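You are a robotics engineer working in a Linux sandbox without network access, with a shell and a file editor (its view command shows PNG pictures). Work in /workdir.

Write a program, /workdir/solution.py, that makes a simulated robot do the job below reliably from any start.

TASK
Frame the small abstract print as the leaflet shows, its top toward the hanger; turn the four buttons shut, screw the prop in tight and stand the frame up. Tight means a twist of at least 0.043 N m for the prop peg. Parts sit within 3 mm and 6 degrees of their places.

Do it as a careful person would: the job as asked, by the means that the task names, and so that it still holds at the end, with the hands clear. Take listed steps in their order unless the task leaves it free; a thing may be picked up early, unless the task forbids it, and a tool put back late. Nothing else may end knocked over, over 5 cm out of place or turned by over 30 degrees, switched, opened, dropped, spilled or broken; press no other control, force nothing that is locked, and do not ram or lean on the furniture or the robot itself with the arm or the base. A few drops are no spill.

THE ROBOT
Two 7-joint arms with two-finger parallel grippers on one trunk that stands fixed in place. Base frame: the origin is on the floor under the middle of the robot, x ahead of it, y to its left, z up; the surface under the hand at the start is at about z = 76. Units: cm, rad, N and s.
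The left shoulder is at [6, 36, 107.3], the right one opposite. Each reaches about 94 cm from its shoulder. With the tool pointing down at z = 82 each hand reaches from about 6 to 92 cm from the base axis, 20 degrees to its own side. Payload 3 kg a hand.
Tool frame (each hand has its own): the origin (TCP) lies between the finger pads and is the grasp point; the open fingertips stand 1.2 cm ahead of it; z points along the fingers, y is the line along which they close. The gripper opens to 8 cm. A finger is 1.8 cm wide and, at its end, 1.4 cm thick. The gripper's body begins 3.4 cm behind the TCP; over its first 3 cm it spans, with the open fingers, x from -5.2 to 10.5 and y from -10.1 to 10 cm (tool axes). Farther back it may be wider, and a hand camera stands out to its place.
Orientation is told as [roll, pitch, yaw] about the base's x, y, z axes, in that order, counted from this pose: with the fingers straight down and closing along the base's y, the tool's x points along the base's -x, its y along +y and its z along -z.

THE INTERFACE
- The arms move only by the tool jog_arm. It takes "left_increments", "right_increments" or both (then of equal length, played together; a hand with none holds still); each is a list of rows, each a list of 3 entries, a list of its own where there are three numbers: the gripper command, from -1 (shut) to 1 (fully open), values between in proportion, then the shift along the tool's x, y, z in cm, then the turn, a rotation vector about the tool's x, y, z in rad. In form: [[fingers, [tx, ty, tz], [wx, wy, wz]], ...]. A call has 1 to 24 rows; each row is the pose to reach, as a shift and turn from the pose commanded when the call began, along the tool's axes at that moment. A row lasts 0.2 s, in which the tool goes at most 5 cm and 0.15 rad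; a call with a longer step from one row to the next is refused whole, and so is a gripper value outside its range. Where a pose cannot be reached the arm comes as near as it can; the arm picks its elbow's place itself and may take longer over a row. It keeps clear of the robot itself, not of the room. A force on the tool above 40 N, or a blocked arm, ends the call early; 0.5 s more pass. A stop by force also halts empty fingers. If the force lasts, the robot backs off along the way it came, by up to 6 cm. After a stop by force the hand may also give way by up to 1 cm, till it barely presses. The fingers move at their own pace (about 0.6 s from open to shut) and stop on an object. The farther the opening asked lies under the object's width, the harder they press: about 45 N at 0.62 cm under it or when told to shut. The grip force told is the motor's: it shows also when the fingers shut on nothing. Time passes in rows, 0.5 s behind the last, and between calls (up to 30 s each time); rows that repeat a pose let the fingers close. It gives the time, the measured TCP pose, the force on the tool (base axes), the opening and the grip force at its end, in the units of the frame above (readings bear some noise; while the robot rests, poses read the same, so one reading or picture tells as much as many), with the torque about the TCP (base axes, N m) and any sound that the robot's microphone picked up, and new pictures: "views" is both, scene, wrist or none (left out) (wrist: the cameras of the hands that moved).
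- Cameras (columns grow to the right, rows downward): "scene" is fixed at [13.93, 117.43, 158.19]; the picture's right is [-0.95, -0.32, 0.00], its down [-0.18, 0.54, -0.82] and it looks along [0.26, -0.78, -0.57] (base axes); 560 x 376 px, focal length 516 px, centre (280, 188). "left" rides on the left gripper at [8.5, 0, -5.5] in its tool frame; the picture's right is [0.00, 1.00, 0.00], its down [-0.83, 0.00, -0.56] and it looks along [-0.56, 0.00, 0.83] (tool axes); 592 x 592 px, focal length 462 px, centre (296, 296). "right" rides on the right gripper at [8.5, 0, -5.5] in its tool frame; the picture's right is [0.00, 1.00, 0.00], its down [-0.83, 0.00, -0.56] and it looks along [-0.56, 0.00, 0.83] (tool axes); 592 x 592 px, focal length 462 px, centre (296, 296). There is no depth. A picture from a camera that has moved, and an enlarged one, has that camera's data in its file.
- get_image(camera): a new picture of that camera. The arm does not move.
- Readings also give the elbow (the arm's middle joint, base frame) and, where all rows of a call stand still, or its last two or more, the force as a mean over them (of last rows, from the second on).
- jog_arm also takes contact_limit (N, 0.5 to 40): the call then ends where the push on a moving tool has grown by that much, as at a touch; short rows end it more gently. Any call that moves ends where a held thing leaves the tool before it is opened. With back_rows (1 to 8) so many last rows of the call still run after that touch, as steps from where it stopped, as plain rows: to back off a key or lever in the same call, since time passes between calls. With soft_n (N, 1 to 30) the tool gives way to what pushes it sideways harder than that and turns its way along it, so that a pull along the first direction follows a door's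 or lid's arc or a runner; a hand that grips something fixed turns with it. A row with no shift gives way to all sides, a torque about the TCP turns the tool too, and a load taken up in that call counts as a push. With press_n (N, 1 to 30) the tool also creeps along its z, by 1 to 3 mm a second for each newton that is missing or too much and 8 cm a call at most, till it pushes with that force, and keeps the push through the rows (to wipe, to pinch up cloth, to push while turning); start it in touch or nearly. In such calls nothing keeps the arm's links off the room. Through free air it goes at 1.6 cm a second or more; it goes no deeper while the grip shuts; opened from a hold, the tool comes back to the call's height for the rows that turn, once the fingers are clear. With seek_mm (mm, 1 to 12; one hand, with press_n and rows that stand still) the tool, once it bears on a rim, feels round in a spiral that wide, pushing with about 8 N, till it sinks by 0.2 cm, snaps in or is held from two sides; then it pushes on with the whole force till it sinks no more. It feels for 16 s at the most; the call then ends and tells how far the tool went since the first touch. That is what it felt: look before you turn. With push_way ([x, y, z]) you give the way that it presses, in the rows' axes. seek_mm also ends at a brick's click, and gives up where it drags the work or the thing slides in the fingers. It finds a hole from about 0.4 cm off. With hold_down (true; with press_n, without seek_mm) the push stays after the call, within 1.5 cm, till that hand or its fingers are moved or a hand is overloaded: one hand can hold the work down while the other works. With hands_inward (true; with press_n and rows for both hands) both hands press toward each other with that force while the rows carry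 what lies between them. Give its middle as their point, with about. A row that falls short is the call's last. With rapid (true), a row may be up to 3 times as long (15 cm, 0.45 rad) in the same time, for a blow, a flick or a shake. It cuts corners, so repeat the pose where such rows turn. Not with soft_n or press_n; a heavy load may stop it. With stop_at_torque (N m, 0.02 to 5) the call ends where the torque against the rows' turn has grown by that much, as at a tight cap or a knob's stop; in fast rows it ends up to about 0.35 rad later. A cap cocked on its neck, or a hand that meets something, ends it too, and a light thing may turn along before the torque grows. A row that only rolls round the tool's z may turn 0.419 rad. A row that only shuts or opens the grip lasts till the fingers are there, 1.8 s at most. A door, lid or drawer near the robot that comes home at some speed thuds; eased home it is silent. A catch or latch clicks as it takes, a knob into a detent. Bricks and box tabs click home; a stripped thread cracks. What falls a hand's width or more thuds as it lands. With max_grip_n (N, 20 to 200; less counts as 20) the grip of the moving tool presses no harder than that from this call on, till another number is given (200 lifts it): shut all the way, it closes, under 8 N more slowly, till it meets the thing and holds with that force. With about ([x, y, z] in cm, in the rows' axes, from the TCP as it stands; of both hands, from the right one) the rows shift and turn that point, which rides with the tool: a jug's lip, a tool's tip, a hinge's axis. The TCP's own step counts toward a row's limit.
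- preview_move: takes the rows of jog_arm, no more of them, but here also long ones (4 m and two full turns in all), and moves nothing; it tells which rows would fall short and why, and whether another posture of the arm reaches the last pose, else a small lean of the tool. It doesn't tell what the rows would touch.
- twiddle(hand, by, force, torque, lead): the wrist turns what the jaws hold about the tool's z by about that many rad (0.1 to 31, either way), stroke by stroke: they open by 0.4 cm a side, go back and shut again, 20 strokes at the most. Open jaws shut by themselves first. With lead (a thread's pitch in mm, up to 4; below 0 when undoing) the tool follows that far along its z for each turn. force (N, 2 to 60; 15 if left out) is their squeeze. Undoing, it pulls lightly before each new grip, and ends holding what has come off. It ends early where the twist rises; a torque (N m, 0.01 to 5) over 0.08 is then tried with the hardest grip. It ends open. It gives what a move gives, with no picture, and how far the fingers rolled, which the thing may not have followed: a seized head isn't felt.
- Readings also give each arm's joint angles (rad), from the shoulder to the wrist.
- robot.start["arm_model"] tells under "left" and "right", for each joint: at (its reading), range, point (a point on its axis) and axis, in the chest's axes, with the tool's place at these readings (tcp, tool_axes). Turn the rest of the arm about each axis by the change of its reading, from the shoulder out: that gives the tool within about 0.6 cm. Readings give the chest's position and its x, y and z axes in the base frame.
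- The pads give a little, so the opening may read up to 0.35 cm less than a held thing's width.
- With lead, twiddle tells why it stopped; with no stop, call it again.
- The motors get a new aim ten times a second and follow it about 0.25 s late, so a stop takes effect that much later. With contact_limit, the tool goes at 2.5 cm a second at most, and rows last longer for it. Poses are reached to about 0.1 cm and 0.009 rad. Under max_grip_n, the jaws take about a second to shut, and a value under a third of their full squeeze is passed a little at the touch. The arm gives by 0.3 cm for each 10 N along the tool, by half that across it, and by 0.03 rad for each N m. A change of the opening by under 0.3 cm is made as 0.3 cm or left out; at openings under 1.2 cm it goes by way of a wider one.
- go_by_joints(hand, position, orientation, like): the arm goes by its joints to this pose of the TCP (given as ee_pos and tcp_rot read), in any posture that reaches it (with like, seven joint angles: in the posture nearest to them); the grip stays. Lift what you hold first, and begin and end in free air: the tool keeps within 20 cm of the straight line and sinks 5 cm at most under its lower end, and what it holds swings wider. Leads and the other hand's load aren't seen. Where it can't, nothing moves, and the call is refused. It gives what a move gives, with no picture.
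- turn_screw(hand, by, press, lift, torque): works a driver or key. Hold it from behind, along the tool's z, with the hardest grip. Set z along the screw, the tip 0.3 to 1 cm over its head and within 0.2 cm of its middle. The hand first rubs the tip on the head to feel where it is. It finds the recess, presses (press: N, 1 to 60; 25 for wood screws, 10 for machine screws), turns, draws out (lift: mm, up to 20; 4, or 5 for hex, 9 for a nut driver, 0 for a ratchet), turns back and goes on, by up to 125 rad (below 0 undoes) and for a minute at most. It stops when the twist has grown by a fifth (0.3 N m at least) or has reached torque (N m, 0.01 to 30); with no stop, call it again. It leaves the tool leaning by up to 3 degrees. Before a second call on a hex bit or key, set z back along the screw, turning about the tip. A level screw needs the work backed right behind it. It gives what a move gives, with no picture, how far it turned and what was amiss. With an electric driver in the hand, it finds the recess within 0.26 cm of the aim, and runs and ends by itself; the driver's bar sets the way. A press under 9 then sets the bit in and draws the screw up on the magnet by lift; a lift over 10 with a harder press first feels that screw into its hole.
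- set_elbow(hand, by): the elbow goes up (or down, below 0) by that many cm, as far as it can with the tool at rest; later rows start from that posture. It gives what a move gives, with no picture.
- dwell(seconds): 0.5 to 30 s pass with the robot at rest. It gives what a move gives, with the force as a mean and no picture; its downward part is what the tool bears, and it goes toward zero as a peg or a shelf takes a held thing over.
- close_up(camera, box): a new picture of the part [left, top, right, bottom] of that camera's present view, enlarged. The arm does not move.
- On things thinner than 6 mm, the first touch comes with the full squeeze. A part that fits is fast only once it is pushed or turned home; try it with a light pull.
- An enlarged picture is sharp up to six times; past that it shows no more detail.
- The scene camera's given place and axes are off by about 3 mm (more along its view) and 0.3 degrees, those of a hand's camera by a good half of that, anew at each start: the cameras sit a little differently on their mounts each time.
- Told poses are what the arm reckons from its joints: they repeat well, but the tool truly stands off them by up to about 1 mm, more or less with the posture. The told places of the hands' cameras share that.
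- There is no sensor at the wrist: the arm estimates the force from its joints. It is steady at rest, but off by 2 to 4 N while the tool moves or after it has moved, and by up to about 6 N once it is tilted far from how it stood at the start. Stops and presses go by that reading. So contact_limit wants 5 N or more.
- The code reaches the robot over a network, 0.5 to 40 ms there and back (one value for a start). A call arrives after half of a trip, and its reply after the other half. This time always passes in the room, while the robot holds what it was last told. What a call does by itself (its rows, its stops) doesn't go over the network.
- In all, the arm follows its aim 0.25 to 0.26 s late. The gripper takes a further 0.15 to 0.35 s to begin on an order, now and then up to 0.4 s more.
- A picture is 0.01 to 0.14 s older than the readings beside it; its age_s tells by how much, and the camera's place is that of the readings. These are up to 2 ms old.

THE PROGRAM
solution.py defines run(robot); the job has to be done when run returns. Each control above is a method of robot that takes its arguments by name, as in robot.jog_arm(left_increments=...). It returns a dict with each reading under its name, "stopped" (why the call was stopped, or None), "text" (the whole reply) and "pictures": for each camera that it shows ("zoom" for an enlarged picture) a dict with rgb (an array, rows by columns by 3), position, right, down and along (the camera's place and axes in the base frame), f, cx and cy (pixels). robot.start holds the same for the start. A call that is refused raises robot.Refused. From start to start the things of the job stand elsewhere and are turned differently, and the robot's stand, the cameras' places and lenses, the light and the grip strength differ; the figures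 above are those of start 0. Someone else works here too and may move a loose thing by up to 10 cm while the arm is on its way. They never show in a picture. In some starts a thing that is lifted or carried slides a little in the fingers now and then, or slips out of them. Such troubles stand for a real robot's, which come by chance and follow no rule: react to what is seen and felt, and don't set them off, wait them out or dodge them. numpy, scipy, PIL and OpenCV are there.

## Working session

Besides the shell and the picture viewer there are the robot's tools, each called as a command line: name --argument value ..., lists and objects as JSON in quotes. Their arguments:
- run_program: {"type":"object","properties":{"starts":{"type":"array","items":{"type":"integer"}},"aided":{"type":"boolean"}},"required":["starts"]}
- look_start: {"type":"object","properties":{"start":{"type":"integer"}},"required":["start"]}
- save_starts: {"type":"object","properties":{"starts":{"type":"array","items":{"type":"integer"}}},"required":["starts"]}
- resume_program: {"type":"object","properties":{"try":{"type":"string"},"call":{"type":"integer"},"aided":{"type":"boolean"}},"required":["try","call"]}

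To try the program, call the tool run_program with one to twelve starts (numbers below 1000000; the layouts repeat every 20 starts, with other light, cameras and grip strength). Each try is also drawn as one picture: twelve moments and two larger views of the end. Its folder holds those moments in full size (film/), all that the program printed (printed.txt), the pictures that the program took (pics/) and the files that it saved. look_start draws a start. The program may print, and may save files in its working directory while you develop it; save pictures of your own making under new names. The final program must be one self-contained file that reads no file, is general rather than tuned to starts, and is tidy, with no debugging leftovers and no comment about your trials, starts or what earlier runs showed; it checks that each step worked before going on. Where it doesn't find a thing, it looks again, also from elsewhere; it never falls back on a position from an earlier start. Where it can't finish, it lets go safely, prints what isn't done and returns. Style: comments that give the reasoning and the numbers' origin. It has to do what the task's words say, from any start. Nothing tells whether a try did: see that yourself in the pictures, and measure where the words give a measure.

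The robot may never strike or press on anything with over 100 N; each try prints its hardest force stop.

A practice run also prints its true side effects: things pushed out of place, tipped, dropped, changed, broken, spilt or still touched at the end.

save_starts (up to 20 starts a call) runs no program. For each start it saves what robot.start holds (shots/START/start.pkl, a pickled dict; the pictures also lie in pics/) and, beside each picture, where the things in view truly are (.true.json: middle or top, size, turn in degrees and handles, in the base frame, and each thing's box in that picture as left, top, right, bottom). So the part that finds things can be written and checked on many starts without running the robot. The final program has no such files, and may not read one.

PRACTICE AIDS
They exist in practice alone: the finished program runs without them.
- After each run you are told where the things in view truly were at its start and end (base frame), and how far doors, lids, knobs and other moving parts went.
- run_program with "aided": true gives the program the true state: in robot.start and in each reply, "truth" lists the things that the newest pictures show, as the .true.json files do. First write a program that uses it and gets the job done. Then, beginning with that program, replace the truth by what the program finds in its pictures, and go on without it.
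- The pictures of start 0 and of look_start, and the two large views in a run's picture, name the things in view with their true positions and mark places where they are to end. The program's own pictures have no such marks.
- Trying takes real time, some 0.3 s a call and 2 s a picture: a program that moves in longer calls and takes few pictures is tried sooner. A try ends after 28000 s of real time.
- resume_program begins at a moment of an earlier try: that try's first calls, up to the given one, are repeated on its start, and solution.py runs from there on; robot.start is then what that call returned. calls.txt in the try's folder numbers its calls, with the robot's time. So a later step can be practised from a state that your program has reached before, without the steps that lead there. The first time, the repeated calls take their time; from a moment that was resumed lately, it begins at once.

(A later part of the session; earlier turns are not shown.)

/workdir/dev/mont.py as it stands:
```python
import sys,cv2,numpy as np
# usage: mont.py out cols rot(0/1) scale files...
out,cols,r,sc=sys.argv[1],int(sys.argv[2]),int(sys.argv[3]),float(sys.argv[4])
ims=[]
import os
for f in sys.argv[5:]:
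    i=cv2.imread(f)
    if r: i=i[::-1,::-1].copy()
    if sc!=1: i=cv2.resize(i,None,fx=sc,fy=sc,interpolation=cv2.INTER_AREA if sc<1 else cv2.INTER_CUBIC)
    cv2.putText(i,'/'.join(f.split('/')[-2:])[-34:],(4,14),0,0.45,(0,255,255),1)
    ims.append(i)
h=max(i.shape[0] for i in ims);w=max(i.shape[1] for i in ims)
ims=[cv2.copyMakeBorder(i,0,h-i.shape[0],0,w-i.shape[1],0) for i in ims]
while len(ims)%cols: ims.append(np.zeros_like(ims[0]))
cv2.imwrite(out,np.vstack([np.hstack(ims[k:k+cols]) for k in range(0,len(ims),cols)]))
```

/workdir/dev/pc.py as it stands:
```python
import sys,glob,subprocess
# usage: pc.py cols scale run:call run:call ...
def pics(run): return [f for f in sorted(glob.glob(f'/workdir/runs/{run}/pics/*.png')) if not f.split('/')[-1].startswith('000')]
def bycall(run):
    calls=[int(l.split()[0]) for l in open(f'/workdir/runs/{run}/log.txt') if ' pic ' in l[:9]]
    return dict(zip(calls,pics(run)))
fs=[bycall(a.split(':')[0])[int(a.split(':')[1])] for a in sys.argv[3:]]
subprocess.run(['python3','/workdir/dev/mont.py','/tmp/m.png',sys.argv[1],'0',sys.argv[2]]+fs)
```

run_program --starts '[32,33,34,35,36,38,39,20]' --aided true

```text
start 32: the program ran to its end; ended at 182 s after 109 calls; force stops 2, the hardest at 55 N; side effects: none; picture: runs/039_start32/film.png
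truly, at the start (base frame, cm): small photo frame middle [37.4, 17.0, 77.1], turned 89.0 degrees; small pane middle [32.2, 51.1, 78.7], turned -90.0 degrees; window mount middle [32.1, 35.1, 78.7], turned -90.0 degrees; small abstract print middle [31.0, -4.3, 78.7], turned -92.0 degrees; small backing board middle [30.4, -20.3, 79.2], turned 88.0 degrees; prop peg middle [43.5, -12.8, 80.7], turned -92.0 degrees; mountain picture frame middle [91.8, -7.7, 91.9], turned 90.0 degrees; mountain frame pane middle [91.8, -7.7, 91.8], turned 90.0 degrees; mountain photo middle [91.9, -7.7, 91.7], its own corners [[89.6, 2.8, 77.1], [89.6, -18.2, 77.1], [94.2, -18.2, 106.4], [94.2, 2.8, 106.4]], 17% lying open; rust abstract print middle [66.1, -8.0, 76.1], its own corners [[51.7, 3.1, 76.1], [50.7, -17.9, 76.1], [80.4, -19.2, 76.1], [81.4, 1.8, 76.1]], 100% lying open; kitten print middle [65.9, -8.1, 76.1], its own corners [[51.6, 3.1, 76.1], [50.5, -17.9, 76.1], [80.1, -19.4, 76.1], [81.2, 1.6, 76.1]], 100% lying open; sand abstract print middle [65.7, -8.3, 76.0], its own corners [[51.5, 3.1, 76.0], [50.2, -17.9, 76.0], [79.9, -19.6, 76.0], [81.1, 1.3, 76.0]], 100% lying open; spray bottle middle [48.0, 55.0, 89.5], turned -80.0 degrees; pane board middle [32.1, 43.1, 77.3], turned -90.0 degrees; lower right turn button middle [41.5, 24.1, 78.6], turned to 0.0 degrees (shut 0.0, open 180.0); framing leaflet middle [70.0, 21.8, 88.4], turned -90.0 degrees
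truly, at the end (base frame, cm): small photo frame middle [44.2, 15.1, 77.1], turned 90.0 degrees; small pane middle [44.2, 15.0, 77.1], turned -90.0 degrees; window mount middle [44.2, 15.2, 77.4], turned -90.0 degrees; small abstract print middle [31.0, -4.3, 78.7], turned -92.0 degrees; small backing board middle [30.4, -20.3, 79.2], turned 88.0 degrees; prop peg middle [43.5, -12.8, 80.7], turned -92.0 degrees; spray bottle trigger middle [47.4, 58.6, 98.5], turned to -0.0 degrees (shut 0.0, open 20.0); spray bottle middle [48.0, 55.0, 89.5], turned -80.0 degrees; upper right turn button middle [37.8, 22.3, 78.6], turned to 0.0 degrees (shut 0.0, open 180.0); pane board middle [32.1, 43.1, 77.3], turned -90.0 degrees; lower right turn button middle [48.3, 22.2, 78.6], turned to 0.0 degrees (shut 0.0, open 180.0); dry-wipe marker middle [52.6, 44.6, 76.9], turned -108.0 degrees
truly, parts that move: lower right turn button turns from 0 (shut) to 180 (open) degrees: 0 at the start, 0 to 0 on the way, 0 at the end; upper right turn button turns from 0 (shut) to 180 (open) degrees: 0 at the start, 0 to 0 on the way, 0 at the end; upper left turn button turns from 0 (shut) to 180 (open) degrees: 0 at the start, 0 to 0 on the way, 0 at the end; lower left turn button turns from 0 (shut) to 180 (open) degrees: 0 at the start, 0 to 0 on the way, 0 at the end; left table drawer slides from 0 (shut) to 340 (open) mm: 0 at the start, 0 to 0 on the way, 0 at the end; spray bottle trigger turns from 0 (shut) to 20 (open) degrees: -0 at the start, -0 to -0 on the way, -0 at the end
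24 STOP ['look_down', 'calibrate'] stopped in row 2 (left hand): the force on the tool passed its limit at 51 N (th
26 STOP ['calibrate', 'survey'] stopped in row 4 (left hand): the force on the tool passed its limit at 55 N (th
Stopped: the plate does not show in the hand. Not done: the window mount, the print, the backing, the buttons, the peg, standing the frame up.
104 STOP ['let_go'] stopped in row 12 (left hand): the force on the tool changed by as much as was a
pinch  0.01 0.02

start 33: the program ran to its end; ended at 614 s after 278 calls; force stops 0; side effects: none; picture: runs/039_start33/film.png
truly, at the start (base frame, cm): small photo frame middle [35.8, 12.1, 77.1], turned 75.0 degrees; small pane middle [32.2, 48.4, 78.7], turned -91.0 degrees; window mount middle [32.0, 32.4, 78.7], turned -91.0 degrees; small abstract print middle [31.6, -12.7, 78.7], turned -90.0 degrees; small backing board middle [31.5, -28.7, 79.2], turned 90.0 degrees; prop peg middle [44.4, -20.7, 80.7], turned -90.0 degrees; lower left turn button middle [39.8, 3.6, 78.6], turned to 0.0 degrees (shut 0.0, open 180.0); spray bottle trigger middle [47.4, 53.6, 98.5], turned to -0.0 degrees (shut 0.0, open 20.0); lower right turn button middle [41.5, 18.1, 78.6], turned to 0.0 degrees (shut 0.0, open 180.0); upper right turn button middle [31.3, 20.7, 78.6], turned to 0.0 degrees (shut 0.0, open 180.0); spray bottle middle [48.0, 50.0, 89.5], turned -80.0 degrees; dry-wipe marker middle [52.6, 39.6, 76.9], turned -108.0 degrees; sand abstract print middle [65.6, -13.3, 76.0], its own corners [[51.5, -1.9, 76.0], [50.2, -22.9, 76.0], [79.8, -24.7, 76.0], [81.1, -3.7, 76.0]], 100% lying open; kitten print middle [65.8, -13.2, 76.1], its own corners [[51.6, -1.9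, 76.1], [50.5, -22.9, 76.1], [80.1, -24.4, 76.1], [81.2, -3.5, 76.1]], 100% lying open; rust abstract print middle [66.1, -13.1, 76.1], its own corners [[51.7, -1.9, 76.1], [50.7, -22.9, 76.1], [80.4, -24.2, 76.1], [81.4, -3.2, 76.1]], 100% lying open; print board middle [34.0, -20.7, 77.6], turned -90.0 degrees
truly, at the end (base frame, cm): small photo frame middle [46.1, 8.3, 86.3], turned 89.0 degrees; small pane middle [46.1, 8.3, 86.2], turned -91.0 degrees; window mount middle [46.4, 8.3, 86.1], turned -91.0 degrees; small abstract print middle [46.7, 8.3, 86.0], turned -91.0 degrees; small backing board middle [47.5, 8.3, 85.9], turned 89.0 degrees; prop peg middle [49.1, 8.3, 77.7], turned -86.0 degrees; spray bottle trigger middle [47.4, 53.6, 98.5], turned to -0.0 degrees (shut 0.0, open 20.0); upper right turn button middle [49.4, 14.4, 91.0], turned to 91.3 degrees (shut 0.0, open 180.0); spray bottle middle [48.0, 50.0, 89.5], turned -80.0 degrees; pane board middle [32.1, 40.4, 77.3], turned -91.0 degrees; print board middle [34.1, -20.7, 77.6], turned -90.0 degrees; lower right turn button middle [45.9, 14.5, 81.1], turned to 91.9 degrees (shut 0.0, open 180.0); dry-wipe marker middle [52.6, 39.6, 76.9], turned -108.0 degrees; upper left turn button middle [49.2, 2.0, 91.1], turned to 90.9 degrees (shut 0.0, open 180.0)
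truly, parts that move: lower left turn button turns from 0 (shut) to 180 (open) degrees: 0 at the start, 0 to 91 on the way, 91 at the end; spray bottle trigger turns from 0 (shut) to 20 (open) degrees: -0 at the start, -0 to -0 on the way, -0 at the end; lower right turn button turns from 0 (shut) to 180 (open) degrees: 0 at the start, 0 to 91.9 on the way, 91.9 at the end; upper right turn button turns from 0 (shut) to 180 (open) degrees: 0 at the start, 0 to 91.3 on the way, 91.3 at the end; upper left turn button turns from 0 (shut) to 180 (open) degrees: 0 at the start, 0 to 90.9 on the way, 90.9 at the end; left table drawer slides from 0 (shut) to 340 (open) mm: 0 at the start, 0 to 0 on the way, 0 at the end
The print is framed and the frame stands.
pinch  0.03 0.03  0.08 0.08 pinch  0.00 -0.01  0.02 0.03 b-1 b-0 b0 b0 pm0.14 pm0.08 pm0.01 pm0.03 tilt 47/0.67 tilt 109/0.81

start 34: the program ran to its end; ended at 142 s after 88 calls; force stops 0; side effects: none; picture: runs/039_start34/film.png
truly, at the start (base frame, cm): small photo frame middle [60.7, 6.4, 77.1], turned -95.0 degrees; small pane middle [45.9, 43.0, 78.7], turned -87.0 degrees; window mount middle [46.6, 27.0, 78.7], turned -87.0 degrees; small abstract print middle [47.1, -14.9, 78.8], turned -89.0 degrees; small backing board middle [47.5, -30.9, 79.3], turned 91.0 degrees; prop peg middle [59.9, -22.4, 80.8], turned -88.0 degrees; lower left turn button middle [55.3, 14.1, 78.6], turned to 0.0 degrees (shut 0.0, open 180.0); print board middle [49.8, -22.8, 77.6], turned -89.0 degrees; pane board middle [46.3, 35.0, 77.3], turned -87.0 degrees; spray bottle trigger middle [62.4, 48.6, 98.5], turned to -0.0 degrees (shut 0.0, open 20.0); upper left turn button middle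 [65.8, 13.2, 78.6], turned to 0.0 degrees (shut 0.0, open 180.0); spray bottle middle [63.0, 45.0, 89.5], turned -80.0 degrees; checked cloth middle [69.8, -33.3, 76.6], its own corners [[76.5, -37.8, 76.5], [78.1, -40.6, 76.3], [78.7, -40.0, 76.1], [70.2, -32.2, 76.9]], 26% lying open; lower right turn button middle [56.1, -0.4, 78.6], turned to 0.0 degrees (shut 0.0, open 180.0); dry-wipe marker middle [67.6, 34.6, 76.9], turned -108.0 degrees; upper right turn button middle [66.5, -1.3, 78.6], turned to 0.0 degrees (shut 0.0, open 180.0)
truly, at the end (base frame, cm): small photo frame middle [59.4, 5.5, 77.1], turned 91.0 degrees; small pane middle [59.7, 5.6, 77.7], turned -89.0 degrees; window mount middle [46.6, 27.0, 78.7], turned -87.0 degrees; small abstract print middle [47.1, -14.9, 78.8], turned -89.0 degrees; small backing board middle [47.5, -30.9, 79.3], turned 91.0 degrees; prop peg middle [59.9, -22.4, 80.8], turned -88.0 degrees; spray bottle trigger middle [62.4, 48.6, 98.5], turned to -0.0 degrees (shut 0.0, open 20.0); pane board middle [46.3, 35.0, 77.3], turned -87.0 degrees; spray bottle middle [63.0, 45.0, 89.5], turned -80.0 degrees; print board middle [49.8, -22.8, 77.6], turned -89.0 degrees
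truly, parts that move: lower left turn button turns from 0 (shut) to 180 (open) degrees: 0 at the start, 0 to 0 on the way, 0 at the end; spray bottle trigger turns from 0 (shut) to 20 (open) degrees: -0 at the start, -0 to -0 on the way, -0 at the end; upper left turn button turns from 0 (shut) to 180 (open) degrees: 0 at the start, 0 to 0 on the way, 0 at the end; lower right turn button turns from 0 (shut) to 180 (open) degrees: 0 at the start, 0 to 0 on the way, 0 at the end; upper right turn button turns from 0 (shut) to 180 (open) degrees: 0 at the start, 0 to 0 on the way, 0 at the end; left table drawer slides from 0 (shut) to 340 (open) mm: 0 at the start, 0 to 0 on the way, 0 at the end
Stopped: the plate does not show in the hand. Not done: the pane, the window mount, the print, the backing, the buttons, the peg, standing the frame up.
83 STOP ['let_go'] stopped in row 9 (left hand): the force on the tool changed by as much as was as
pinch

start 35: the program ran to its end; ended at 138 s after 87 calls; force stops 0; side effects: none; picture: runs/039_start35/film.png
truly, at the start (base frame, cm): small photo frame middle [59.3, 9.7, 77.1], turned 85.0 degrees; small pane middle [52.0, 45.3, 78.7], turned -88.0 degrees; window mount middle [52.6, 29.3, 78.7], turned -88.0 degrees; small abstract print middle [51.0, -10.4, 78.7], turned -87.0 degrees; small backing board middle [51.9, -26.3, 79.2], turned 93.0 degrees; prop peg middle [64.1, -17.8, 80.7], turned -87.0 degrees; print board middle [53.9, -18.2, 77.6], turned -87.0 degrees; lower left turn button middle [64.7, 2.0, 78.6], turned to 0.0 degrees (shut 0.0, open 180.0); upper left turn button middle [54.2, 2.9, 78.6], turned to 0.0 degrees (shut 0.0, open 180.0); spray bottle trigger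 middle [67.4, 53.6, 98.5], turned to -0.0 degrees (shut 0.0, open 20.0); pane board middle [52.3, 37.3, 77.3], turned -88.0 degrees; checked cloth middle [74.8, -28.2, 76.6], its own corners [[81.4, -32.8, 76.5], [83.1, -35.6, 76.3], [83.6, -35.0, 76.1], [75.2, -27.1, 77.0]], 26% lying open; upper right turn button middle [53.4, 17.4, 78.6], turned to 0.0 degrees (shut 0.0, open 180.0); spray bottle middle [68.0, 50.0, 89.5], turned -80.0 degrees; lower right turn button middle [63.9, 16.6, 78.6], turned to 0.0 degrees (shut 0.0, open 180.0); sand abstract print middle [85.6, -13.3, 76.0], its own corners [[71.5, -1.9, 76.0], [70.2, -22.9, 76.0], [99.8, -24.7, 76.0], [101.1, -3.7, 76.0]], 100% lying open
truly, at the end (base frame, cm): small photo frame middle [62.8, 9.2, 77.1], turned 91.0 degrees; small pane middle [62.9, 9.1, 77.1], turned -89.0 degrees; window mount middle [52.6, 29.3, 78.7], turned -88.0 degrees; small abstract print middle [51.0, -10.4, 78.7], turned -87.0 degrees; small backing board middle [51.9, -26.3, 79.2], turned 93.0 degrees; prop peg middle [64.1, -17.8, 80.7], turned -87.0 degrees; spray bottle trigger middle [67.4, 53.6, 98.5], turned to -0.0 degrees (shut 0.0, open 20.0); pane board middle [52.3, 37.3, 77.3], turned -88.0 degrees
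truly, parts that move: lower left turn button turns from 0 (shut) to 180 (open) degrees: 0 at the start, 0 to 0 on the way, 0 at the end; upper left turn button turns from 0 (shut) to 180 (open) degrees: 0 at the start, 0 to 0 on the way, 0 at the end; spray bottle trigger turns from 0 (shut) to 20 (open) degrees: -0 at the start, -0 to -0 on the way, -0 at the end; upper right turn button turns from 0 (shut) to 180 (open) degrees: 0 at the start, 0 to 0 on the way, 0 at the end; lower right turn button turns from 0 (shut) to 180 (open) degrees: 0 at the start, 0 to 0 on the way, 0 at the end; left table drawer slides from 0 (shut) to 340 (open) mm: 0 at the start, 0 to 0 on the way, 0 at the end
Stopped: the plate does not show in the hand. Not done: the pane, the window mount, the print, the backing, the buttons, the peg, standing the frame up.
82 STOP ['let_go'] stopped in row 9 (left hand): the force on the tool changed by as much as was as
pinch

start 36: the program ran to its end; ended at 637 s after 287 calls; force stops 0; side effects: none; picture: runs/039_start36/film.png
truly, at the start (base frame, cm): small photo frame middle [56.0, 17.3, 77.1], turned 90.0 degrees; small pane middle [45.9, 53.2, 78.7], turned -87.0 degrees; window mount middle [46.9, 37.2, 78.7], turned -87.0 degrees; small abstract print middle [45.7, 0.1, 78.7], turned -89.0 degrees; small backing board middle [45.9, -15.9, 79.2], turned 91.0 degrees; prop peg middle [58.5, -7.6, 80.7], turned -89.0 degrees; spray bottle trigger middle [62.4, 63.6, 98.5], turned to -0.0 degrees (shut 0.0, open 20.0); spray bottle middle [63.0, 60.0, 89.5], turned -80.0 degrees; print board middle [48.3, -7.9, 77.6], turned -89.0 degrees; pane board middle [46.4, 45.2, 77.3], turned -87.0 degrees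; upper left turn button middle [51.5, 10.1, 78.6], turned to 0.0 degrees (shut 0.0, open 180.0); dry-wipe marker middle [67.6, 49.6, 76.9], turned -108.0 degrees; upper right turn button middle [49.6, 24.6, 78.6], turned to 0.0 degrees (shut 0.0, open 180.0); lower right turn button middle [60.1, 24.5, 78.6], turned to 0.0 degrees (shut 0.0, open 180.0); lower left turn button middle [62.0, 10.1, 78.6], turned to 0.0 degrees (shut 0.0, open 180.0); marker cap middle [72.5, 48.0, 76.9], turned -108.0 degrees
truly, at the end (base frame, cm): small photo frame middle [60.3, 18.8, 86.3], turned 98.0 degrees; small pane middle [60.2, 18.8, 86.2], turned -82.0 degrees; window mount middle [60.5, 18.8, 86.1], turned -82.0 degrees; small abstract print middle [60.8, 18.9, 86.0], turned -82.0 degrees; small backing board middle [61.6, 18.9, 86.0], turned 98.0 degrees; prop peg middle [63.2, 19.2, 77.7], turned -75.0 degrees; upper right turn button middle [62.5, 25.4, 91.0], turned to 90.9 degrees (shut 0.0, open 180.0); pane board middle [46.4, 45.2, 77.3], turned -87.0 degrees; spray bottle trigger middle [62.4, 63.6, 98.5], turned to -0.0 degrees (shut 0.0, open 20.0); lower right turn button middle [59.1, 24.9, 81.1], turned to 92.6 degrees (shut 0.0, open 180.0)
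truly, parts that move: spray bottle trigger turns from 0 (shut) to 20 (open) degrees: -0 at the start, -0 to -0 on the way, -0 at the end; upper left turn button turns from 0 (shut) to 180 (open) degrees: 0 at the start, 0 to 88.3 on the way, 88.3 at the end; upper right turn button turns from 0 (shut) to 180 (open) degrees: 0 at the start, 0 to 90.9 on the way, 90.9 at the end; lower right turn button turns from 0 (shut) to 180 (open) degrees: 0 at the start, 0 to 92.6 on the way, 92.6 at the end; lower left turn button turns from 0 (shut) to 180 (open) degrees: 0 at the start, 0 to 86.1 on the way, 86.1 at the end; left table drawer slides from 0 (shut) to 340 (open) mm: 0 at the start, 0 to 0 on the way, 0 at the end; right table drawer slides from 0 (shut) to 340 (open) mm: 0 at the start, 0 to 0 on the way, 0 at the end
24 SHORT right [ 57.   17.7 104.2] [ 52.7  17.4 109.2]  can: row 5 (row 5: the arm is stretched; short by 3.0 cm and 0.035 rad)']
26 SHORT right [ 54.5  26.6 102.9] [ 54.3  26.  103.4]  can: row 11 (row 11: the arm would meet the other arm; short by 0.6 cm and 0.087 rad)']
The print is framed and the frame stands.
pinch  0.05 0.05  0.03 0.03 pinch  0.01 0.03  -0.00 0.01 b0 b5 b8 b8 pm0.14 pm0.03 pm0.01 tilt 49/0.66 tilt 109/0.87

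start 38: the program ran to its end; ended at 156 s after 92 calls; force stops 0; side effects: none; picture: runs/039_start38/film.png
truly, at the start (base frame, cm): small photo frame middle [51.8, 8.4, 77.1], turned 82.0 degrees; small pane middle [41.0, 47.9, 78.7], turned -86.0 degrees; window mount middle [42.1, 31.9, 78.7], turned -86.0 degrees; small abstract print middle [40.9, -11.2, 78.7], turned -89.0 degrees; small backing board middle [41.3, -27.2, 79.2], turned 91.0 degrees; prop peg middle [53.9, -19.0, 80.7], turned -89.0 degrees; spray bottle trigger middle [57.4, 53.6, 98.5], turned to -0.0 degrees (shut 0.0, open 20.0); spray bottle middle [58.0, 50.0, 89.5], turned -80.0 degrees; dry-wipe marker middle [62.6, 39.6, 76.9], turned -108.0 degrees; marker cap middle [67.5, 38.0, 76.9], turned -108.0 degrees; tumbler middle [73.0, 41.0, 80.6], turned -90.0 degrees; print board middle [43.6, -19.2, 77.6], turned -89.0 degrees; pane board middle [41.6, 39.9, 77.3], turned -86.0 degrees; lower right turn button middle [56.8, 15.0, 78.6], turned to 0.0 degrees (shut 0.0, open 180.0); upper right turn button middle [46.4, 16.5, 78.6], turned to 0.0 degrees (shut 0.0, open 180.0); framing leaflet middle [78.7, 16.0, 88.4], turned -88.0 degrees
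truly, at the end (base frame, cm): small photo frame middle [53.2, 10.4, 77.1], turned 90.0 degrees; small pane middle [41.3, 44.7, 78.7], turned -86.0 degrees; window mount middle [42.1, 31.9, 78.7], turned -86.0 degrees; small abstract print middle [40.9, -11.2, 78.7], turned -89.0 degrees; small backing board middle [41.3, -27.2, 79.2], turned 91.0 degrees; prop peg middle [53.9, -19.0, 80.7], turned -89.0 degrees; spray bottle trigger middle [57.4, 53.6, 98.5], turned to -0.0 degrees (shut 0.0, open 20.0); pane board middle [41.6, 39.9, 77.3], turned -86.0 degrees; spray bottle middle [58.0, 50.0, 89.5], turned -80.0 degrees; upper right turn button middle [46.7, 17.6, 78.6], turned to 0.0 degrees (shut 0.0, open 180.0); print board middle [43.6, -19.2, 77.6], turned -89.0 degrees
truly, parts that move: spray bottle trigger turns from 0 (shut) to 20 (open) degrees: -0 at the start, -0 to -0 on the way, -0 at the end; lower right turn button turns from 0 (shut) to 180 (open) degrees: 0 at the start, 0 to 0 on the way, 0 at the end; upper right turn button turns from 0 (shut) to 180 (open) degrees: 0 at the start, 0 to 0 on the way, 0 at the end; upper left turn button turns from 0 (shut) to 180 (open) degrees: 0 at the start, 0 to 0 on the way, 0 at the end; lower left turn button turns from 0 (shut) to 180 (open) degrees: 0 at the start, 0 to 0 on the way, 0 at the end; left table drawer slides from 0 (shut) to 340 (open) mm: 0 at the start, 0 to 0 on the way, 0 at the end
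Stopped: the frame does not show clearly. Not done: the pane, the window mount, the print, the backing, the buttons, the peg, standing the frame up.
87 STOP ['let_go'] stopped in row 24 (left hand): the force on the tool changed by as much as was a
pinch

start 39: the program ran to its end; ended at 250 s after 136 calls; force stops 0; side effects: none; picture: runs/039_start39/film.png
truly, at the start (base frame, cm): small photo frame middle [52.1, 3.8, 77.1], turned -84.0 degrees; small pane middle [37.2, 38.2, 78.7], turned -95.0 degrees; window mount middle [35.9, 22.3, 78.7], turned -95.0 degrees; small abstract print middle [36.5, -20.3, 78.7], turned -90.0 degrees; small backing board middle [36.6, -36.3, 79.2], turned 90.0 degrees; prop peg middle [49.2, -28.1, 80.7], turned -90.0 degrees; spray bottle trigger middle [52.4, 43.6, 98.5], turned to -0.0 degrees (shut 0.0, open 20.0); print board middle [39.0, -28.3, 77.6], turned -90.0 degrees; lower right turn button middle [48.9, -3.8, 78.6], turned to 0.0 degrees (shut 0.0, open 180.0); upper left turn button middle [55.9, 11.4, 78.6], turned to 0.0 degrees (shut 0.0, open 180.0); checked cloth middle [59.9, -38.2, 76.6], its own corners [[66.4, -42.8, 76.5], [68.1, -45.6, 76.3], [68.6, -45.0, 76.1], [60.2, -37.1, 77.0]], 26% lying open; spray bottle middle [53.0, 40.0, 89.5], turned -80.0 degrees; framing leaflet middle [75.0, 6.8, 88.4], turned -90.0 degrees; upper right turn button middle [59.3, -2.7, 78.6], turned to 0.0 degrees (shut 0.0, open 180.0); lower left turn button middle [45.4, 10.4, 78.6], turned to 0.0 degrees (shut 0.0, open 180.0); marker cap middle [62.5, 28.0, 76.9], turned -108.0 degrees
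truly, at the end (base frame, cm): small photo frame middle [48.6, 0.7, 77.1], turned 90.0 degrees; small pane middle [48.6, 0.7, 77.1], turned -90.0 degrees; window mount middle [48.7, 0.8, 77.4], turned -90.0 degrees; small abstract print middle [32.9, -23.4, 78.7], turned -86.0 degrees; small backing board middle [36.5, -36.4, 79.2], turned 91.0 degrees; prop peg middle [49.2, -28.1, 80.7], turned -90.0 degrees; spray bottle trigger middle [52.4, 43.6, 98.5], turned to -0.0 degrees (shut 0.0, open 20.0); spray bottle middle [53.0, 40.0, 89.5], turned -80.0 degrees; pane board middle [36.6, 30.3, 77.3], turned -95.0 degrees; print board middle [39.1, -28.3, 77.6], turned -90.0 degrees
truly, parts that move: spray bottle trigger turns from 0 (shut) to 20 (open) degrees: -0 at the start, -0 to -0 on the way, -0 at the end; lower right turn button turns from 0 (shut) to 180 (open) degrees: 0 at the start, 0 to 0 on the way, 0 at the end; upper left turn button turns from 0 (shut) to 180 (open) degrees: 0 at the start, 0 to 0 on the way, 0 at the end; upper right turn button turns from 0 (shut) to 180 (open) degrees: 0 at the start, 0 to 0 on the way, 0 at the end; lower left turn button turns from 0 (shut) to 180 (open) degrees: 0 at the start, 0 to 0 on the way, 0 at the end; left table drawer slides from 0 (shut) to 340 (open) mm: 0 at the start, 0 to 0 on the way, 0 at the end
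124 SHORT left [ 35.  -16.9  99. ] [ 35.  -16.8  98.9] can: row 1 (row 1: joint 6, 7 at its end (1 is at the shoulder); short by 0.2 cm and 0.122 rad)']
Stopped: the left arm did not get to [ 35.  -16.9  99. ]: out of reach. Not done: the print, the backing, the buttons, the peg, standing the frame up.
131 STOP ['let_go'] stopped in row 4 (left hand): the force on the tool changed by as much as was as
pinch  0.07 0.03  0.04 0.05 pinch

start 20: the program ran to its end; ended at 317 s after 181 calls; force stops 0; side effects: none; picture: runs/039_start20/film.png
truly, at the start (base frame, cm): small photo frame middle [51.3, 15.6, 77.1], turned 83.0 degrees; small pane middle [48.0, 50.0, 78.7], turned -90.0 degrees; window mount middle [48.0, 34.0, 78.7], turned -90.0 degrees; small abstract print middle [45.9, -6.7, 78.7], turned -89.0 degrees; small backing board middle [46.1, -22.7, 79.2], turned 91.0 degrees; prop peg middle [58.8, -14.5, 80.7], turned -89.0 degrees; upper right turn button middle [45.7, 23.5, 78.6], turned to 0.0 degrees (shut 0.0, open 180.0); pane board middle [48.0, 42.0, 77.3], turned -90.0 degrees; print board middle [48.5, -14.7, 77.6], turned -89.0 degrees; upper left turn button middle [46.0, 8.9, 78.6], turned to 0.0 degrees (shut 0.0, open 180.0); spray bottle trigger middle [62.4, 58.6, 98.5], turned to -0.0 degrees (shut 0.0, open 20.0); lower left turn button middle [56.4, 7.7, 78.6], turned to 0.0 degrees (shut 0.0, open 180.0); lower right turn button middle [56.1, 22.3, 78.6], turned to 0.0 degrees (shut 0.0, open 180.0); spray bottle middle [63.0, 55.0, 89.5], turned -80.0 degrees; dry-wipe marker middle [67.6, 44.6, 76.9], turned -108.0 degrees; left table drawer middle [54.7, 29.0, 67.1], slid to 0.0 (shut 0.0, open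 34.0)
truly, at the end (base frame, cm): small photo frame middle [45.7, 13.1, 77.1], turned 91.0 degrees; small abstract print middle [45.6, 13.0, 77.7], turned -89.0 degrees; small backing board middle [45.7, 13.0, 78.5], turned 91.0 degrees; prop peg middle [58.8, -14.5, 80.7], turned -89.0 degrees; spray bottle trigger middle [62.4, 58.6, 98.5], turned to -0.0 degrees (shut 0.0, open 20.0); upper right turn button middle [39.1, 20.1, 78.6], turned to 0.0 degrees (shut 0.0, open 180.0); pane board middle [48.0, 42.0, 77.3], turned -90.0 degrees; lower right turn button middle [49.6, 20.3, 78.6], turned to 0.0 degrees (shut 0.0, open 180.0)
truly, parts that move: upper right turn button turns from 0 (shut) to 180 (open) degrees: 0 at the start, 0 to 0 on the way, 0 at the end; upper left turn button turns from 0 (shut) to 180 (open) degrees: 0 at the start, 0 to 0 on the way, 0 at the end; spray bottle trigger turns from 0 (shut) to 20 (open) degrees: -0 at the start, -0 to -0 on the way, -0 at the end; lower left turn button turns from 0 (shut) to 180 (open) degrees: 0 at the start, 0 to 0 on the way, 0 at the end; lower right turn button turns from 0 (shut) to 180 (open) degrees: 0 at the start, 0 to 0 on the way, 0 at the end; left table drawer slides from 0 (shut) to 340 (open) mm: 0 at the start, 0 to 0 on the way, 0 at the end; right table drawer slides from 0 (shut) to 340 (open) mm: 0 at the start, 0 to 0 on the way, 0 at the end
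26 SHORT right [ 49.8  24.5 102.9] [ 50.1  23.7 103. ]  can: row 12 (row 12: the arm would meet the other arm; short by 0.9 cm and 0.122 rad)']
Stopped: the plate does not show in the hand. Not done: the backing, the buttons, the peg, standing the frame up.
172 STOP ['let_go'] stopped in row 8 (right hand): the force on the tool changed by as much as was a
pinch  0.05 0.03  0.02 0.01 pinch  -0.00 0.01
```

```bash
cd /workdir && for r in 32 34 35 38 20; do echo == $r; grep -B9 -m1 'let_go' runs/039_start$r/log.txt | sed 's/  */ /g' | cut -c1-140; done
```

```text
== 32
 T mount [44.0, 15.3, 84.4] -91.0 9 [83.2, 85.6]
96 l jog hover<put_mount [44.21 20.76 86.05] F [ 0.4 -1. -1.5] w 1.67 q [-1.1, -1.1, 1.7, 2.5, 1.2, 1.1, -0.4] 
97 pic right in_hand<hover<put_mount
 fit mount_edges [44.02 15.44 84.52] -0.58 d [-0.15 -0.01 -0.01] [-0.42 -0.08 -0.16] [0.6 0.3 0.57 0.71]
 T mount [44.2, 15.2, 79.9] -90.0 9 [78.8, 81.1]
98 l jog line_up<put_mount [44.32 20.64 81.57] F [ 0.5 -0.8 0.1] w 1.67 q [-1.2, -1.1, 1.8, 2.5, 1.3, 1.0, -0.4] 
99 pic right in_hand<line_up<put_mount
 fit mount_edges [44.11 15.31 80.09] -0.71 d [-0.03 -0. 0.04] [-0.08 -0.03 -0.13] [0.6 0. 0.5 0.57]
 fit mount_edges [44.11 15.31 80.09] -0.71 d [-0.03 -0. 0.04] [-0.08 -0.03 -0.13] [0.6 0. 0.5 0.57]
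100 r jog let_go [ 44.19 -0.81 105.94] F [-2.9 3.2 0.8] w 8.01 q [0.1, -0.2, 0.4, 2.5, 1.6, 1.0, 0.9] 
== 34
 fit cool_edges [59.27 3.97 87.38] -0.16 d [-0.13 -0.25 0.03] [ 0.18 0.26 -0.45] [1. 1. 0.88 1. ]
 T pane [59.5, 4.5, 83.2] -90.0 42 [78.8, 87.6]
75 l jog line_up<lay_in [59.51 9.27 87.49] F [0.6 1.2 0.3] w 0.24 q [0.1, 0.4, 0.2, 2.1, 1.2, 0.8, -0.7] 
76 pic right in_hand<line_up<lay_in
 fit cool_edges [59.49 4.19 83.31] 0.14 d [0.09 0.07 0.08] [0.05 0.06 0.35] [0.67 0.5 1. 1. ]
77 l jog line_up<lay_in [59.46 9.29 87.4 ] F [-1.8 1.6 0.5] w 0.24 q [0.1, 0.4, 0.2, 2.1, 1.2, 0.8, -0.7] 
78 pic right in_hand<line_up<lay_in
 fit cool_edges [59.45 4.2 83.26] -0.01 d [0.01 0.03 0.04] [-0.06 -0.23 0.01] [0.5 0.5 1. 1. ]
 fit cool_edges [59.45 4.2 83.26] -0.02 d [0.01 0.03 0.04] [-0.07 -0.24 0.01] [0.5 0.5 1. 1. ]
79 r jog let_go [ 59.29 -10.71 106.02] F [-0.1 -1.6 2.4] w 7.99 q [-0.0, 0.1, 0.2, 2.1, 1.3, 1.1, 1.0] 
== 35
 T pane [62.7, 8.2, 83.1] -90.0 42 [78.8, 87.5]
74 l jog line_up<lay_in [62.87 12.87 87.29] F [-0.2 -1.2 -0.1] w 0.25 q [-0.1, 0.5, 0.3, 2.0, 1.1, 0.8, -0.7] 
75 pic right in_hand<line_up<lay_in
 fit cool_edges [62.72 7.89 83.25] -0.29 d [-0.02 0.02 0.05] [ 0.02 -0.58 0.12] [0.5 0.67 1. 1. ]
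 T pane [62.8, 7.9, 82.7] -90.0 42 [78.3, 87.2]
76 l jog line_up<lay_in [62.9 12.88 87.25] F [-0.4 -2.5 2.5] w 0.23 q [-0.1, 0.5, 0.3, 2.0, 1.1, 0.8, -0.7] 
77 pic right in_hand<line_up<lay_in
 fit cool_edges [62.8 7.6 82.84] 0.24 d [ 0.04 -0.47 -0.04] [-0.13 0.01 0.01] [0.5 0.5 1. 0. ]
 fit cool_edges [62.75 6.29 81.73] 0.41 d [-0.01 -2.19 0.01] [-0.9 0.29 -0.01] [0.33 0.17 0.88 1. ]
78 r jog let_go [ 62.2 -7.01 106.02] F [-2. 0.5 -1.3] w 7.99 q [-0.0, 0.2, 0.3, 2.0, 1.3, 1.1, 1.0] 
== 38
76 r jog find<measure [ 40.07 10.36 120.85] F [-2.1 0.4 -2.1] w 7.99 q [0.4, 0.2, 0.6, 1.5, 0.1, 1.6, 0.9] 
77 pic right find<measure<measure_frame
 fit frame_edges [52.91 10.41 78.82] -0.03 d [-0.05 -0.23 0.62] [-0.02 0.01 3.01] [1. 1. 1. 1.]
78 r jog measure<measure_frame [ 52.89 -6.08 101.22] F [-4.4 -1.2 -3.5] w 7.99 q [0.0, 0.1, 0.3, 2.3, 1.5, 1.0, 0.8] 
79 pic right measure<measure_frame<watch_frame
 fit frame_edges [53.16 10.47 78.2 ] -0.03 d [0.25 0.06 0. ] [-0. -0. 0.01] [0.43 0.64 0.9 0.44]
80 r jog find<measure [ 40.1 10.41 120.82] F [-1. 0.7 -1. ] w 7.99 q [0.4, 0.2, 0.6, 1.5, 0.1, 1.6, 0.9] 
81 pic right find<measure<measure_frame
 fit frame_edges [52.93 10.38 78.83] -0.11 d [ 0.27 -0.03 0.63] [ 0.02 0.01 -3.08] [1. 1. 1. 1.]
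82 r jog let_go [ 40.07 10.41 120.84] F [-0.6 1.4 -2.6] w 7.99 q [0.4, 0.2, 0.6, 1.5, 0.1, 1.6, 0.9] 
== 20
 T backing [45.7, 13.3, 79.9] 91.0 5 [78.7, 81.2]
168 r jog line_up<put_backing [53.06 13.26 80.93] F [ 1.6 -0.6 1. ] w 1.98 q [0.5, 0.8, 0.3, 1.7, -0.2, 0.6, 0.9] 
169 pic left in_hand<line_up<put_backing
 fit backing_edges [45.93 13.45 79.51] 1.08 d [ 0.05 -0. -0. ] [-0.29 0.1 0.01] [0. 1. 0.88 0.75]
170 r jog line_up<put_backing [52.97 13.24 80.98] F [ 1.2 -2.2 2.5] w 1.98 q [0.5, 0.8, 0.3, 1.7, -0.2, 0.6, 0.9] 
171 pic left in_hand<line_up<put_backing
 fit backing_edges [45.82 13.42 79.56] 1.16 d [-0.02 -0.02 -0.01] [-0.17 -0.1 0.09] [0. 0.5 0.88 0.88]
 fit backing_edges [44.99 13.41 79.56] 1.32 d [-0.84 -0.01 -0.01] [-0.18 -0.35 0.27] [0. 0.5 1. 0.75]
 T backing [45.7, 13.3, 78.8] 91.0 3 [77.8, 79.7]
172 r jog let_go [53.02 13.31 79.73] F [ 1. -0.7 1.1] w 2.0 q [0.5, 0.8, 0.3, 1.7, -0.2, 0.6, 0.9] stopped in row 8 (right hand): the force 
```

```bash
cd /workdir && python3 dev/pc.py 3 0.85 039_start32:99 039_start34:78 039_start35:77 039_start38:79 039_start20:171 039_start35:75
```

```text
(no output)
```

View /tmp/m.png

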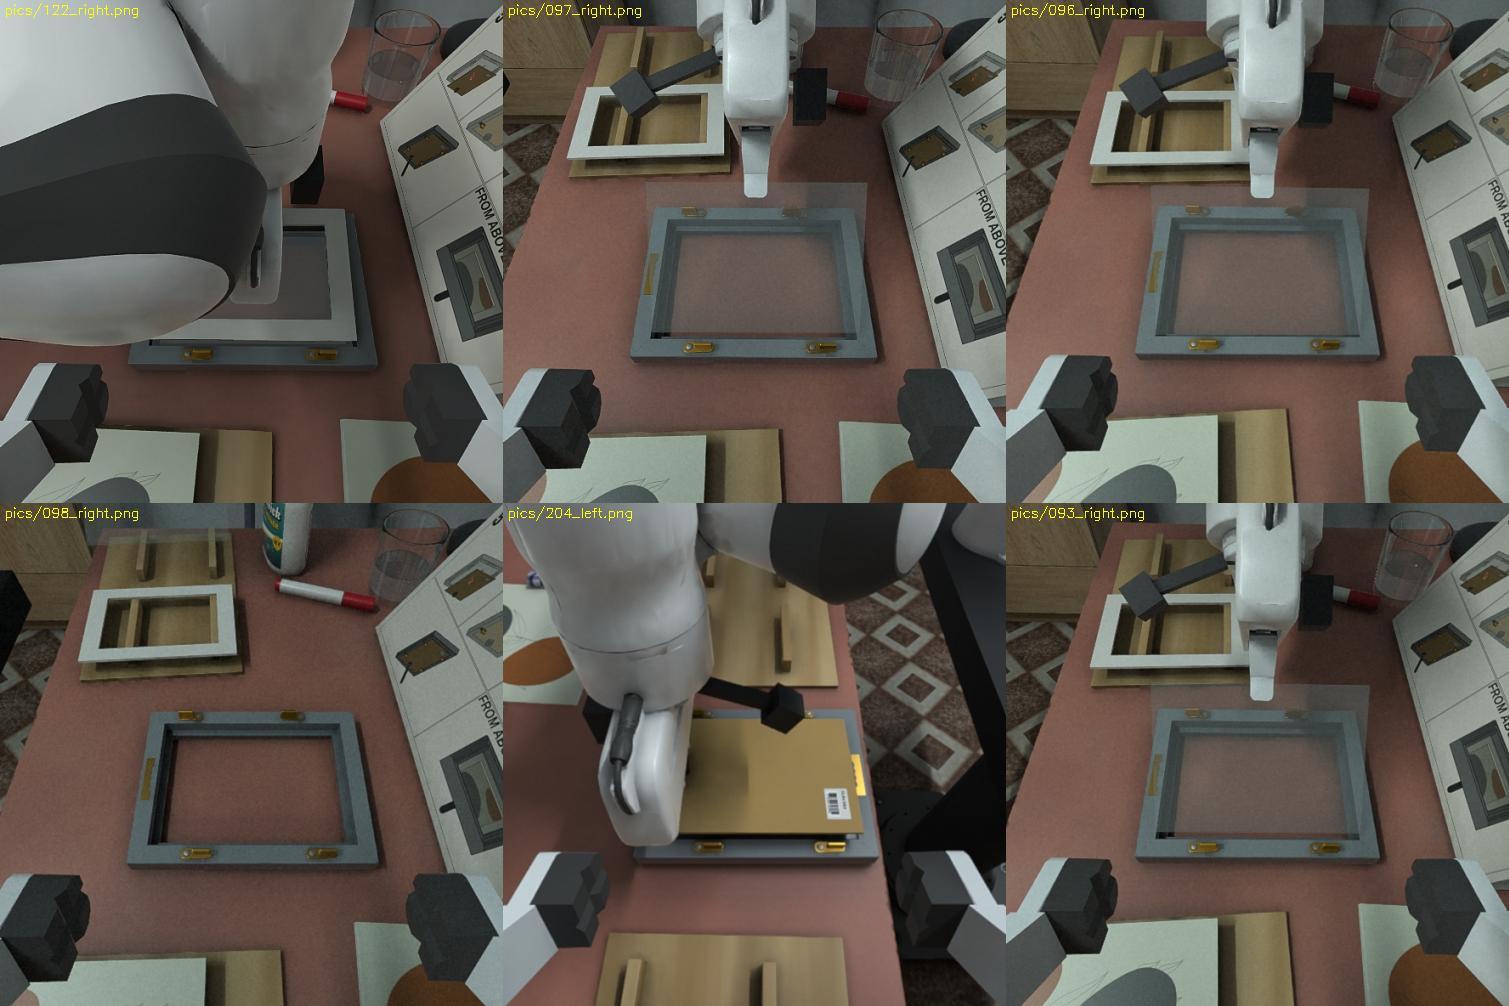

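```bash
cd /workdir && grep -E '^(1[89]|2[0-9]|3[0-9]) |fit' runs/039_start38/log.txt | sed 's/  */ /g' | cut -c1-130 | sed -n 4,40p; echo; grep -E '^(2[0-9]|3[0-4]|8[5-9]|9[0-8]) [lr]' runs/039_start32/log.txt | sed 's/  */ /g' | cut -c1-150
```

```text
 fit mount_edges [42.25 32. 78.46] 3.94 d [ 0.28 0.17 -0.44] [0.01 0.22 0.93] [1. 1. 1. 1.]
19 l jog unwind<park [ 34.92 12.02 116.65] F [1.8 0.7 0.2] w 7.99 q [-0.0, -0.5, 0.5, 2.2, 0.3, 1.6, 0.4] 
20 l go_ unwind<park [ 34.91 12.02 116.66] F [1.4 0.3 0.1] w 7.99 q [-0.0, -0.5, 0.5, 2.2, 0.3, 1.6, 0.4] 
21 l jog park<survey [ 34.94 36.05 116.7 ] F [ 1.3 0.4 -0.5] w 7.99 q [-0.1, -0.7, 0.1, 2.4, 0.1, 1.7, -0.1] 
22 r jog find<calibrate [ 38.96 8.61 120.83] F [-2.6 2.5 -1.2] w 7.99 q [0.1, 0.1, 0.8, 1.6, 0.1, 1.6, 0.9] 
23 pic right find<calibrate<survey
 fit frame_edges [51.76 8.42 78.88] -7.86 d [0.18 0.4 0.68] [-0.01 -0.03 0.14] [1. 1. 1. 1.]
24 r jog look_down<calibrate [ 54.16 8.48 103.88] F [-1.2 -1.7 -2.5] w 7.99 q [0.3, 0.8, 0.6, 1.1, -0.0, 1.7, 0.8] 
25 pic right look_down<calibrate<survey
26 r jog calibrate<survey [ 50.13 17.36 102.95] F [ 1. 0.7 -1.6] w 7.99 q [1.3, 0.5, -0.5, 1.6, 0.4, 1.1, 2.1] 
27 pic right calibrate<survey
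28 r jog calibrate<survey [ 42.64 8.42 102.93] F [ 0.2 1.8 -0.2] w 7.99 q [1.2, 0.2, -0.3, 2.0, 0.1, 1.1, 0.8] 
29 pic right calibrate<survey
30 r jog calibrate<survey [ 50.2 -0.48 102.96] F [ 0.4 1.1 -1.4] w 7.99 q [1.0, 0.1, -0.3, 2.0, -0.0, 1.1, -0.7] 
31 pic right calibrate<survey
 fit frame_edges [51.84 8.2 78.22] -7.92 d [ 0.1 -0.21 0.02] [ 0.04 -0.03 -0.06] [0.43 0.57 0.44 0.56]
 fit frame_edges [51.53 7.97 77.95] -7.78 d [-0.17 -0.48 -0.25] [ 0.41 -0.04 0.07] [0.43 0.93 0.67 0.9 ]
 fit frame_edges [51.61 8.31 78.77] -7.82 d [-0.13 -0.13 0.57] [-0.19 -0.1 0.03] [1. 1. 0.94 1. ]
 fit frame_edges [51.93 8.64 78.15] -7.85 d [ 0.13 0.24 -0.05] [-0.45 0.02 0.01] [0.43 0.93 0.9 0.5 ]
32 r jog unwind<park [ 34.94 -36.06 116.57] F [-0.3 0. -1.5] w 7.99 q [0.6, -0.8, -0.4, 2.4, -0.2, 1.7, 0.3] 
33 r go_ unwind<park [ 35. -35.95 116.65] F [0. 1. 0.1] w 7.99 q [-0.1, -0.7, 0.1, 2.4, 0.0, 1.6, -0.1] 
34 r jog park<calibrate [ 34.99 -35.97 116.67] F [0.1 0.9 0.1] w 7.99 q [-0.1, -0.7, 0.1, 2.4, 0.0, 1.6, -0.1] 
35 l jog find<calibrate [ 38.83 8.52 120.83] F [0.8 0.9 0. ] w 7.99 q [0.0, -0.4, 0.5, 2.0, 0.3, 1.6, 0.5] 
36 pic left find<calibrate<survey
 fit frame_edges [51.83 8.52 78.07] -8.01 d [ 0.4 0.13 -0.13] [ 0.02 0.27 -0.15] [1. 1. 1. 1.]
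37 l jog look_down<calibrate [ 54.35 8.59 103.88] F [ 2. 0.3 -0.3] w 7.99 q [0.0, 0.4, 0.5, 1.6, 0.1, 1.6, 0.5] 
38 pic left look_down<calibrate<survey
39 l jog calibrate<survey [ 50.3 -0.36 102.93] F [-0.8 0.8 -0.5] w 7.99 q [0.2, 0.1, 0.5, 2.1, 0.1, 0.9, 2.0] 
 fit frame_edges [51.9 8.52 77.99] -8.02 d [ 0.07 0.02 -0.21] [ 0.02 0.12 -0.01] [1. 1. 1. 1.]
 fit frame_edges [51.8 8.45 78.03] -8.02 d [-0.02 -0.07 -0.17] [-0.14 0.03 -0.01] [1. 1. 0.9 1. ]
 fit frame_edges [51.9 8.52 78.04] -7.98 d [ 0.07 0.01 -0.16] [0.03 0.15 0.03] [1. 1. 1. 1.]
 fit frame_edges [51.99 8.36 78.03] -8.02 d [ 0.18 -0.13 -0.17] [ 0.33 0.06 -0.01] [1. 1. 1. 1.]
 fit frame_edges [51.91 8.35 78.2 ] -8.02 d [ 0.03 -0.04 -0. ] [-0. -0. -0.02] [1. 1. 1. 1.]
 fit frame_edges [53.24 10.33 78.2 ] -0.16 d [ 0.08 0.06 -0. ] [-0. 0. 0.02] [0.86 1. 1. 1. ]
 fit cool_edges [41.14 47.85 78.9 ] 3.93 d [-0.03 -0.12 0. ] [-0. -0. -0.01] [1. 1. 1. 1.]
 fit frame_edges [53.48 10.49 78.2 ] -0.13 d [0.24 0.16 0. ] [0. 0. 0.03] [1. 0.43 0.9 0.44]
 fit frame_edges [52.95 10.39 78.83] -0.05 d [0.21 0.31 0.63] [0.02 0.08 0.11] [1. 1. 1. 1.]

20 l go_ unwind<park [ 34.94 11.96 116.65] F [ 0.7 0.8 -1.1] w 8.01 q [-0.0, -0.5, 0.5, 2.2, 0.3, 1.6, 0.4] 
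21 l jog park<survey [ 34.96 36.02 116.67] F [ 1.1 -1.4 -1.8] w 8.01 q [-0.1, -0.7, 0.1, 2.4, 0.1, 1.7, -0.1] 
22 r jog find<calibrate [ 32.02 16.97 119.84] F [ -0.6 -14.5 3.5] w 8.01 q [0.3, 0.3, 0.8, 1.5, 0.1, 1.6, 1.1] 
24 r jog look_down<calibrate [ 32.77 17.39 118.53] F [-3.1 -1.1 7.7] w 8.01 q [0.3, 0.3, 0.8, 1.5, 0.2, 1.5, 1.0] stopped in row 2 (left hand): the fo
26 r jog calibrate<survey [ 32.38 19.06 116.81] F [0. 1.8 2.2] w 8.01 q [0.3, 0.2, 0.8, 1.7, 0.2, 1.3, 1.2] stopped in row 4 (left hand): the force on
28 r jog calibrate<survey [ 28.2 16.76 102.98] F [0.7 0.5 3. ] w 8.01 q [0.4, 0.2, 0.8, 2.0, -0.1, 1.1, 1.2] 
30 r jog calibrate<survey [ 35.63 7.77 103.05] F [-0.3 1.6 1.5] w 8.01 q [0.2, 0.1, 0.8, 2.1, -0.1, 1.1, -0.3] 
32 r jog unwind<park [ 34.54 -36.2 117.54] F [ 0.2 1.3 -0.1] w 8.01 q [-0.3, -0.7, 0.2, 2.4, 0.1, 1.7, -0.1] 
33 r go_ unwind<park [ 34.97 -36.03 116.68] F [-0.6 0.4 0.7] w 8.01 q [-0.1, -0.7, 0.1, 2.4, 0.0, 1.6, -0.1] 
34 r jog park<calibrate [ 34.97 -36. 116.67] F [-0.5 0.7 1.3] w 8.01 q [-0.1, -0.7, 0.1, 2.4, 0.0, 1.6, -0.1] 
85 l jog settle<put_pane [39.7 15.67 88.4 ] F [ 1. -1.1 -1.5] w 7.6 q [0.9, -0.1, -0.3, 2.7, -0.1, 0.5, 0.6] 
86 l jog unwind<put_mount [ 34.92 12.03 116.72] F [ 0.9 -0.1 -2.5] w 7.6 q [0.9, -0.5, -0.3, 2.3, 0.0, 1.5, 0.7] 
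87 l go_ unwind<put_mount [ 34.96 12. 116.68] F [ 0.1 0.2 -1.2] w 7.6 q [0.0, -0.5, 0.5, 2.2, 0.3, 1.6, 0.4] 
88 l jog look_down<measure [ 34.61 35.25 103.92] F [ 0.4 0.8 -1.2] w 7.6 q [-0.2, -0.4, 0.2, 2.5, 0.1, 1.6, -0.0] 
90 l jog put_mount [32.09 40.67 81.11] F [ 1.4 0.3 -0.5] w 3.2 q [-1.3, -0.9, 1.7, 3.0, 1.6, 0.9, -1.1] 
91 l jog put_mount [32.12 40.67 79.56] F [ 0.7 0. -1. ] w 3.2 q [-1.4, -0.9, 1.8, 3.0, 1.6, 0.9, -1.2] 
92 l jog put_mount [32.13 40.67 79.56] F [ 0.8 0. -1. ] w 1.67 q [-1.4, -0.9, 1.8, 3.0, 1.6, 0.9, -1.2] 
93 l jog put_mount [32.15 40.66 85.57] F [ 0.1 -1.3 -1.3] w 1.67 q [-1.2, -1.0, 1.4, 3.0, 1.4, 1.0, -1.0] 
94 r jog measure<measure_frame [ 44.18 -0.81 101.2 ] F [-1.6 3.1 0.6] w 8.01 q [0.1, -0.1, 0.4, 2.5, 1.7, 0.9, 0.8] 
96 l jog hover<put_mount [44.21 20.76 86.05] F [ 0.4 -1. -1.5] w 1.67 q [-1.1, -1.1, 1.7, 2.5, 1.2, 1.1, -0.4] 
98 l jog line_up<put_mount [44.32 20.64 81.57] F [ 0.5 -0.8 0.1] w 1.67 q [-1.2, -1.1, 1.8, 2.5, 1.3, 1.0, -0.4] 
```

```bash
cd /workdir && python3 dev/pc.py 4 0.65 039_start38:23 039_start38:25 039_start38:27 039_start38:29 039_start32:23 039_start32:25 039_start32:27 039_start32:29
```

```text
(no output)
```

```bash
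cd /workdir && ls runs/039_start39/film | head -20; python3 dev/mont.py /tmp/m.png 2 0 1.3 shots/4/pics/*scene.png shots/12/pics/*scene.png shots/9/pics/*scene.png shots/11/pics/*scene.png
```

```text
00_0s.png
01_18s.png
02_36s.png
03_48s.png
04_67s.png
05_88s.png
06_108s.png
07_133s.png
08_160s.png
09_182s.png
10_223s.png
11_250s.png
```

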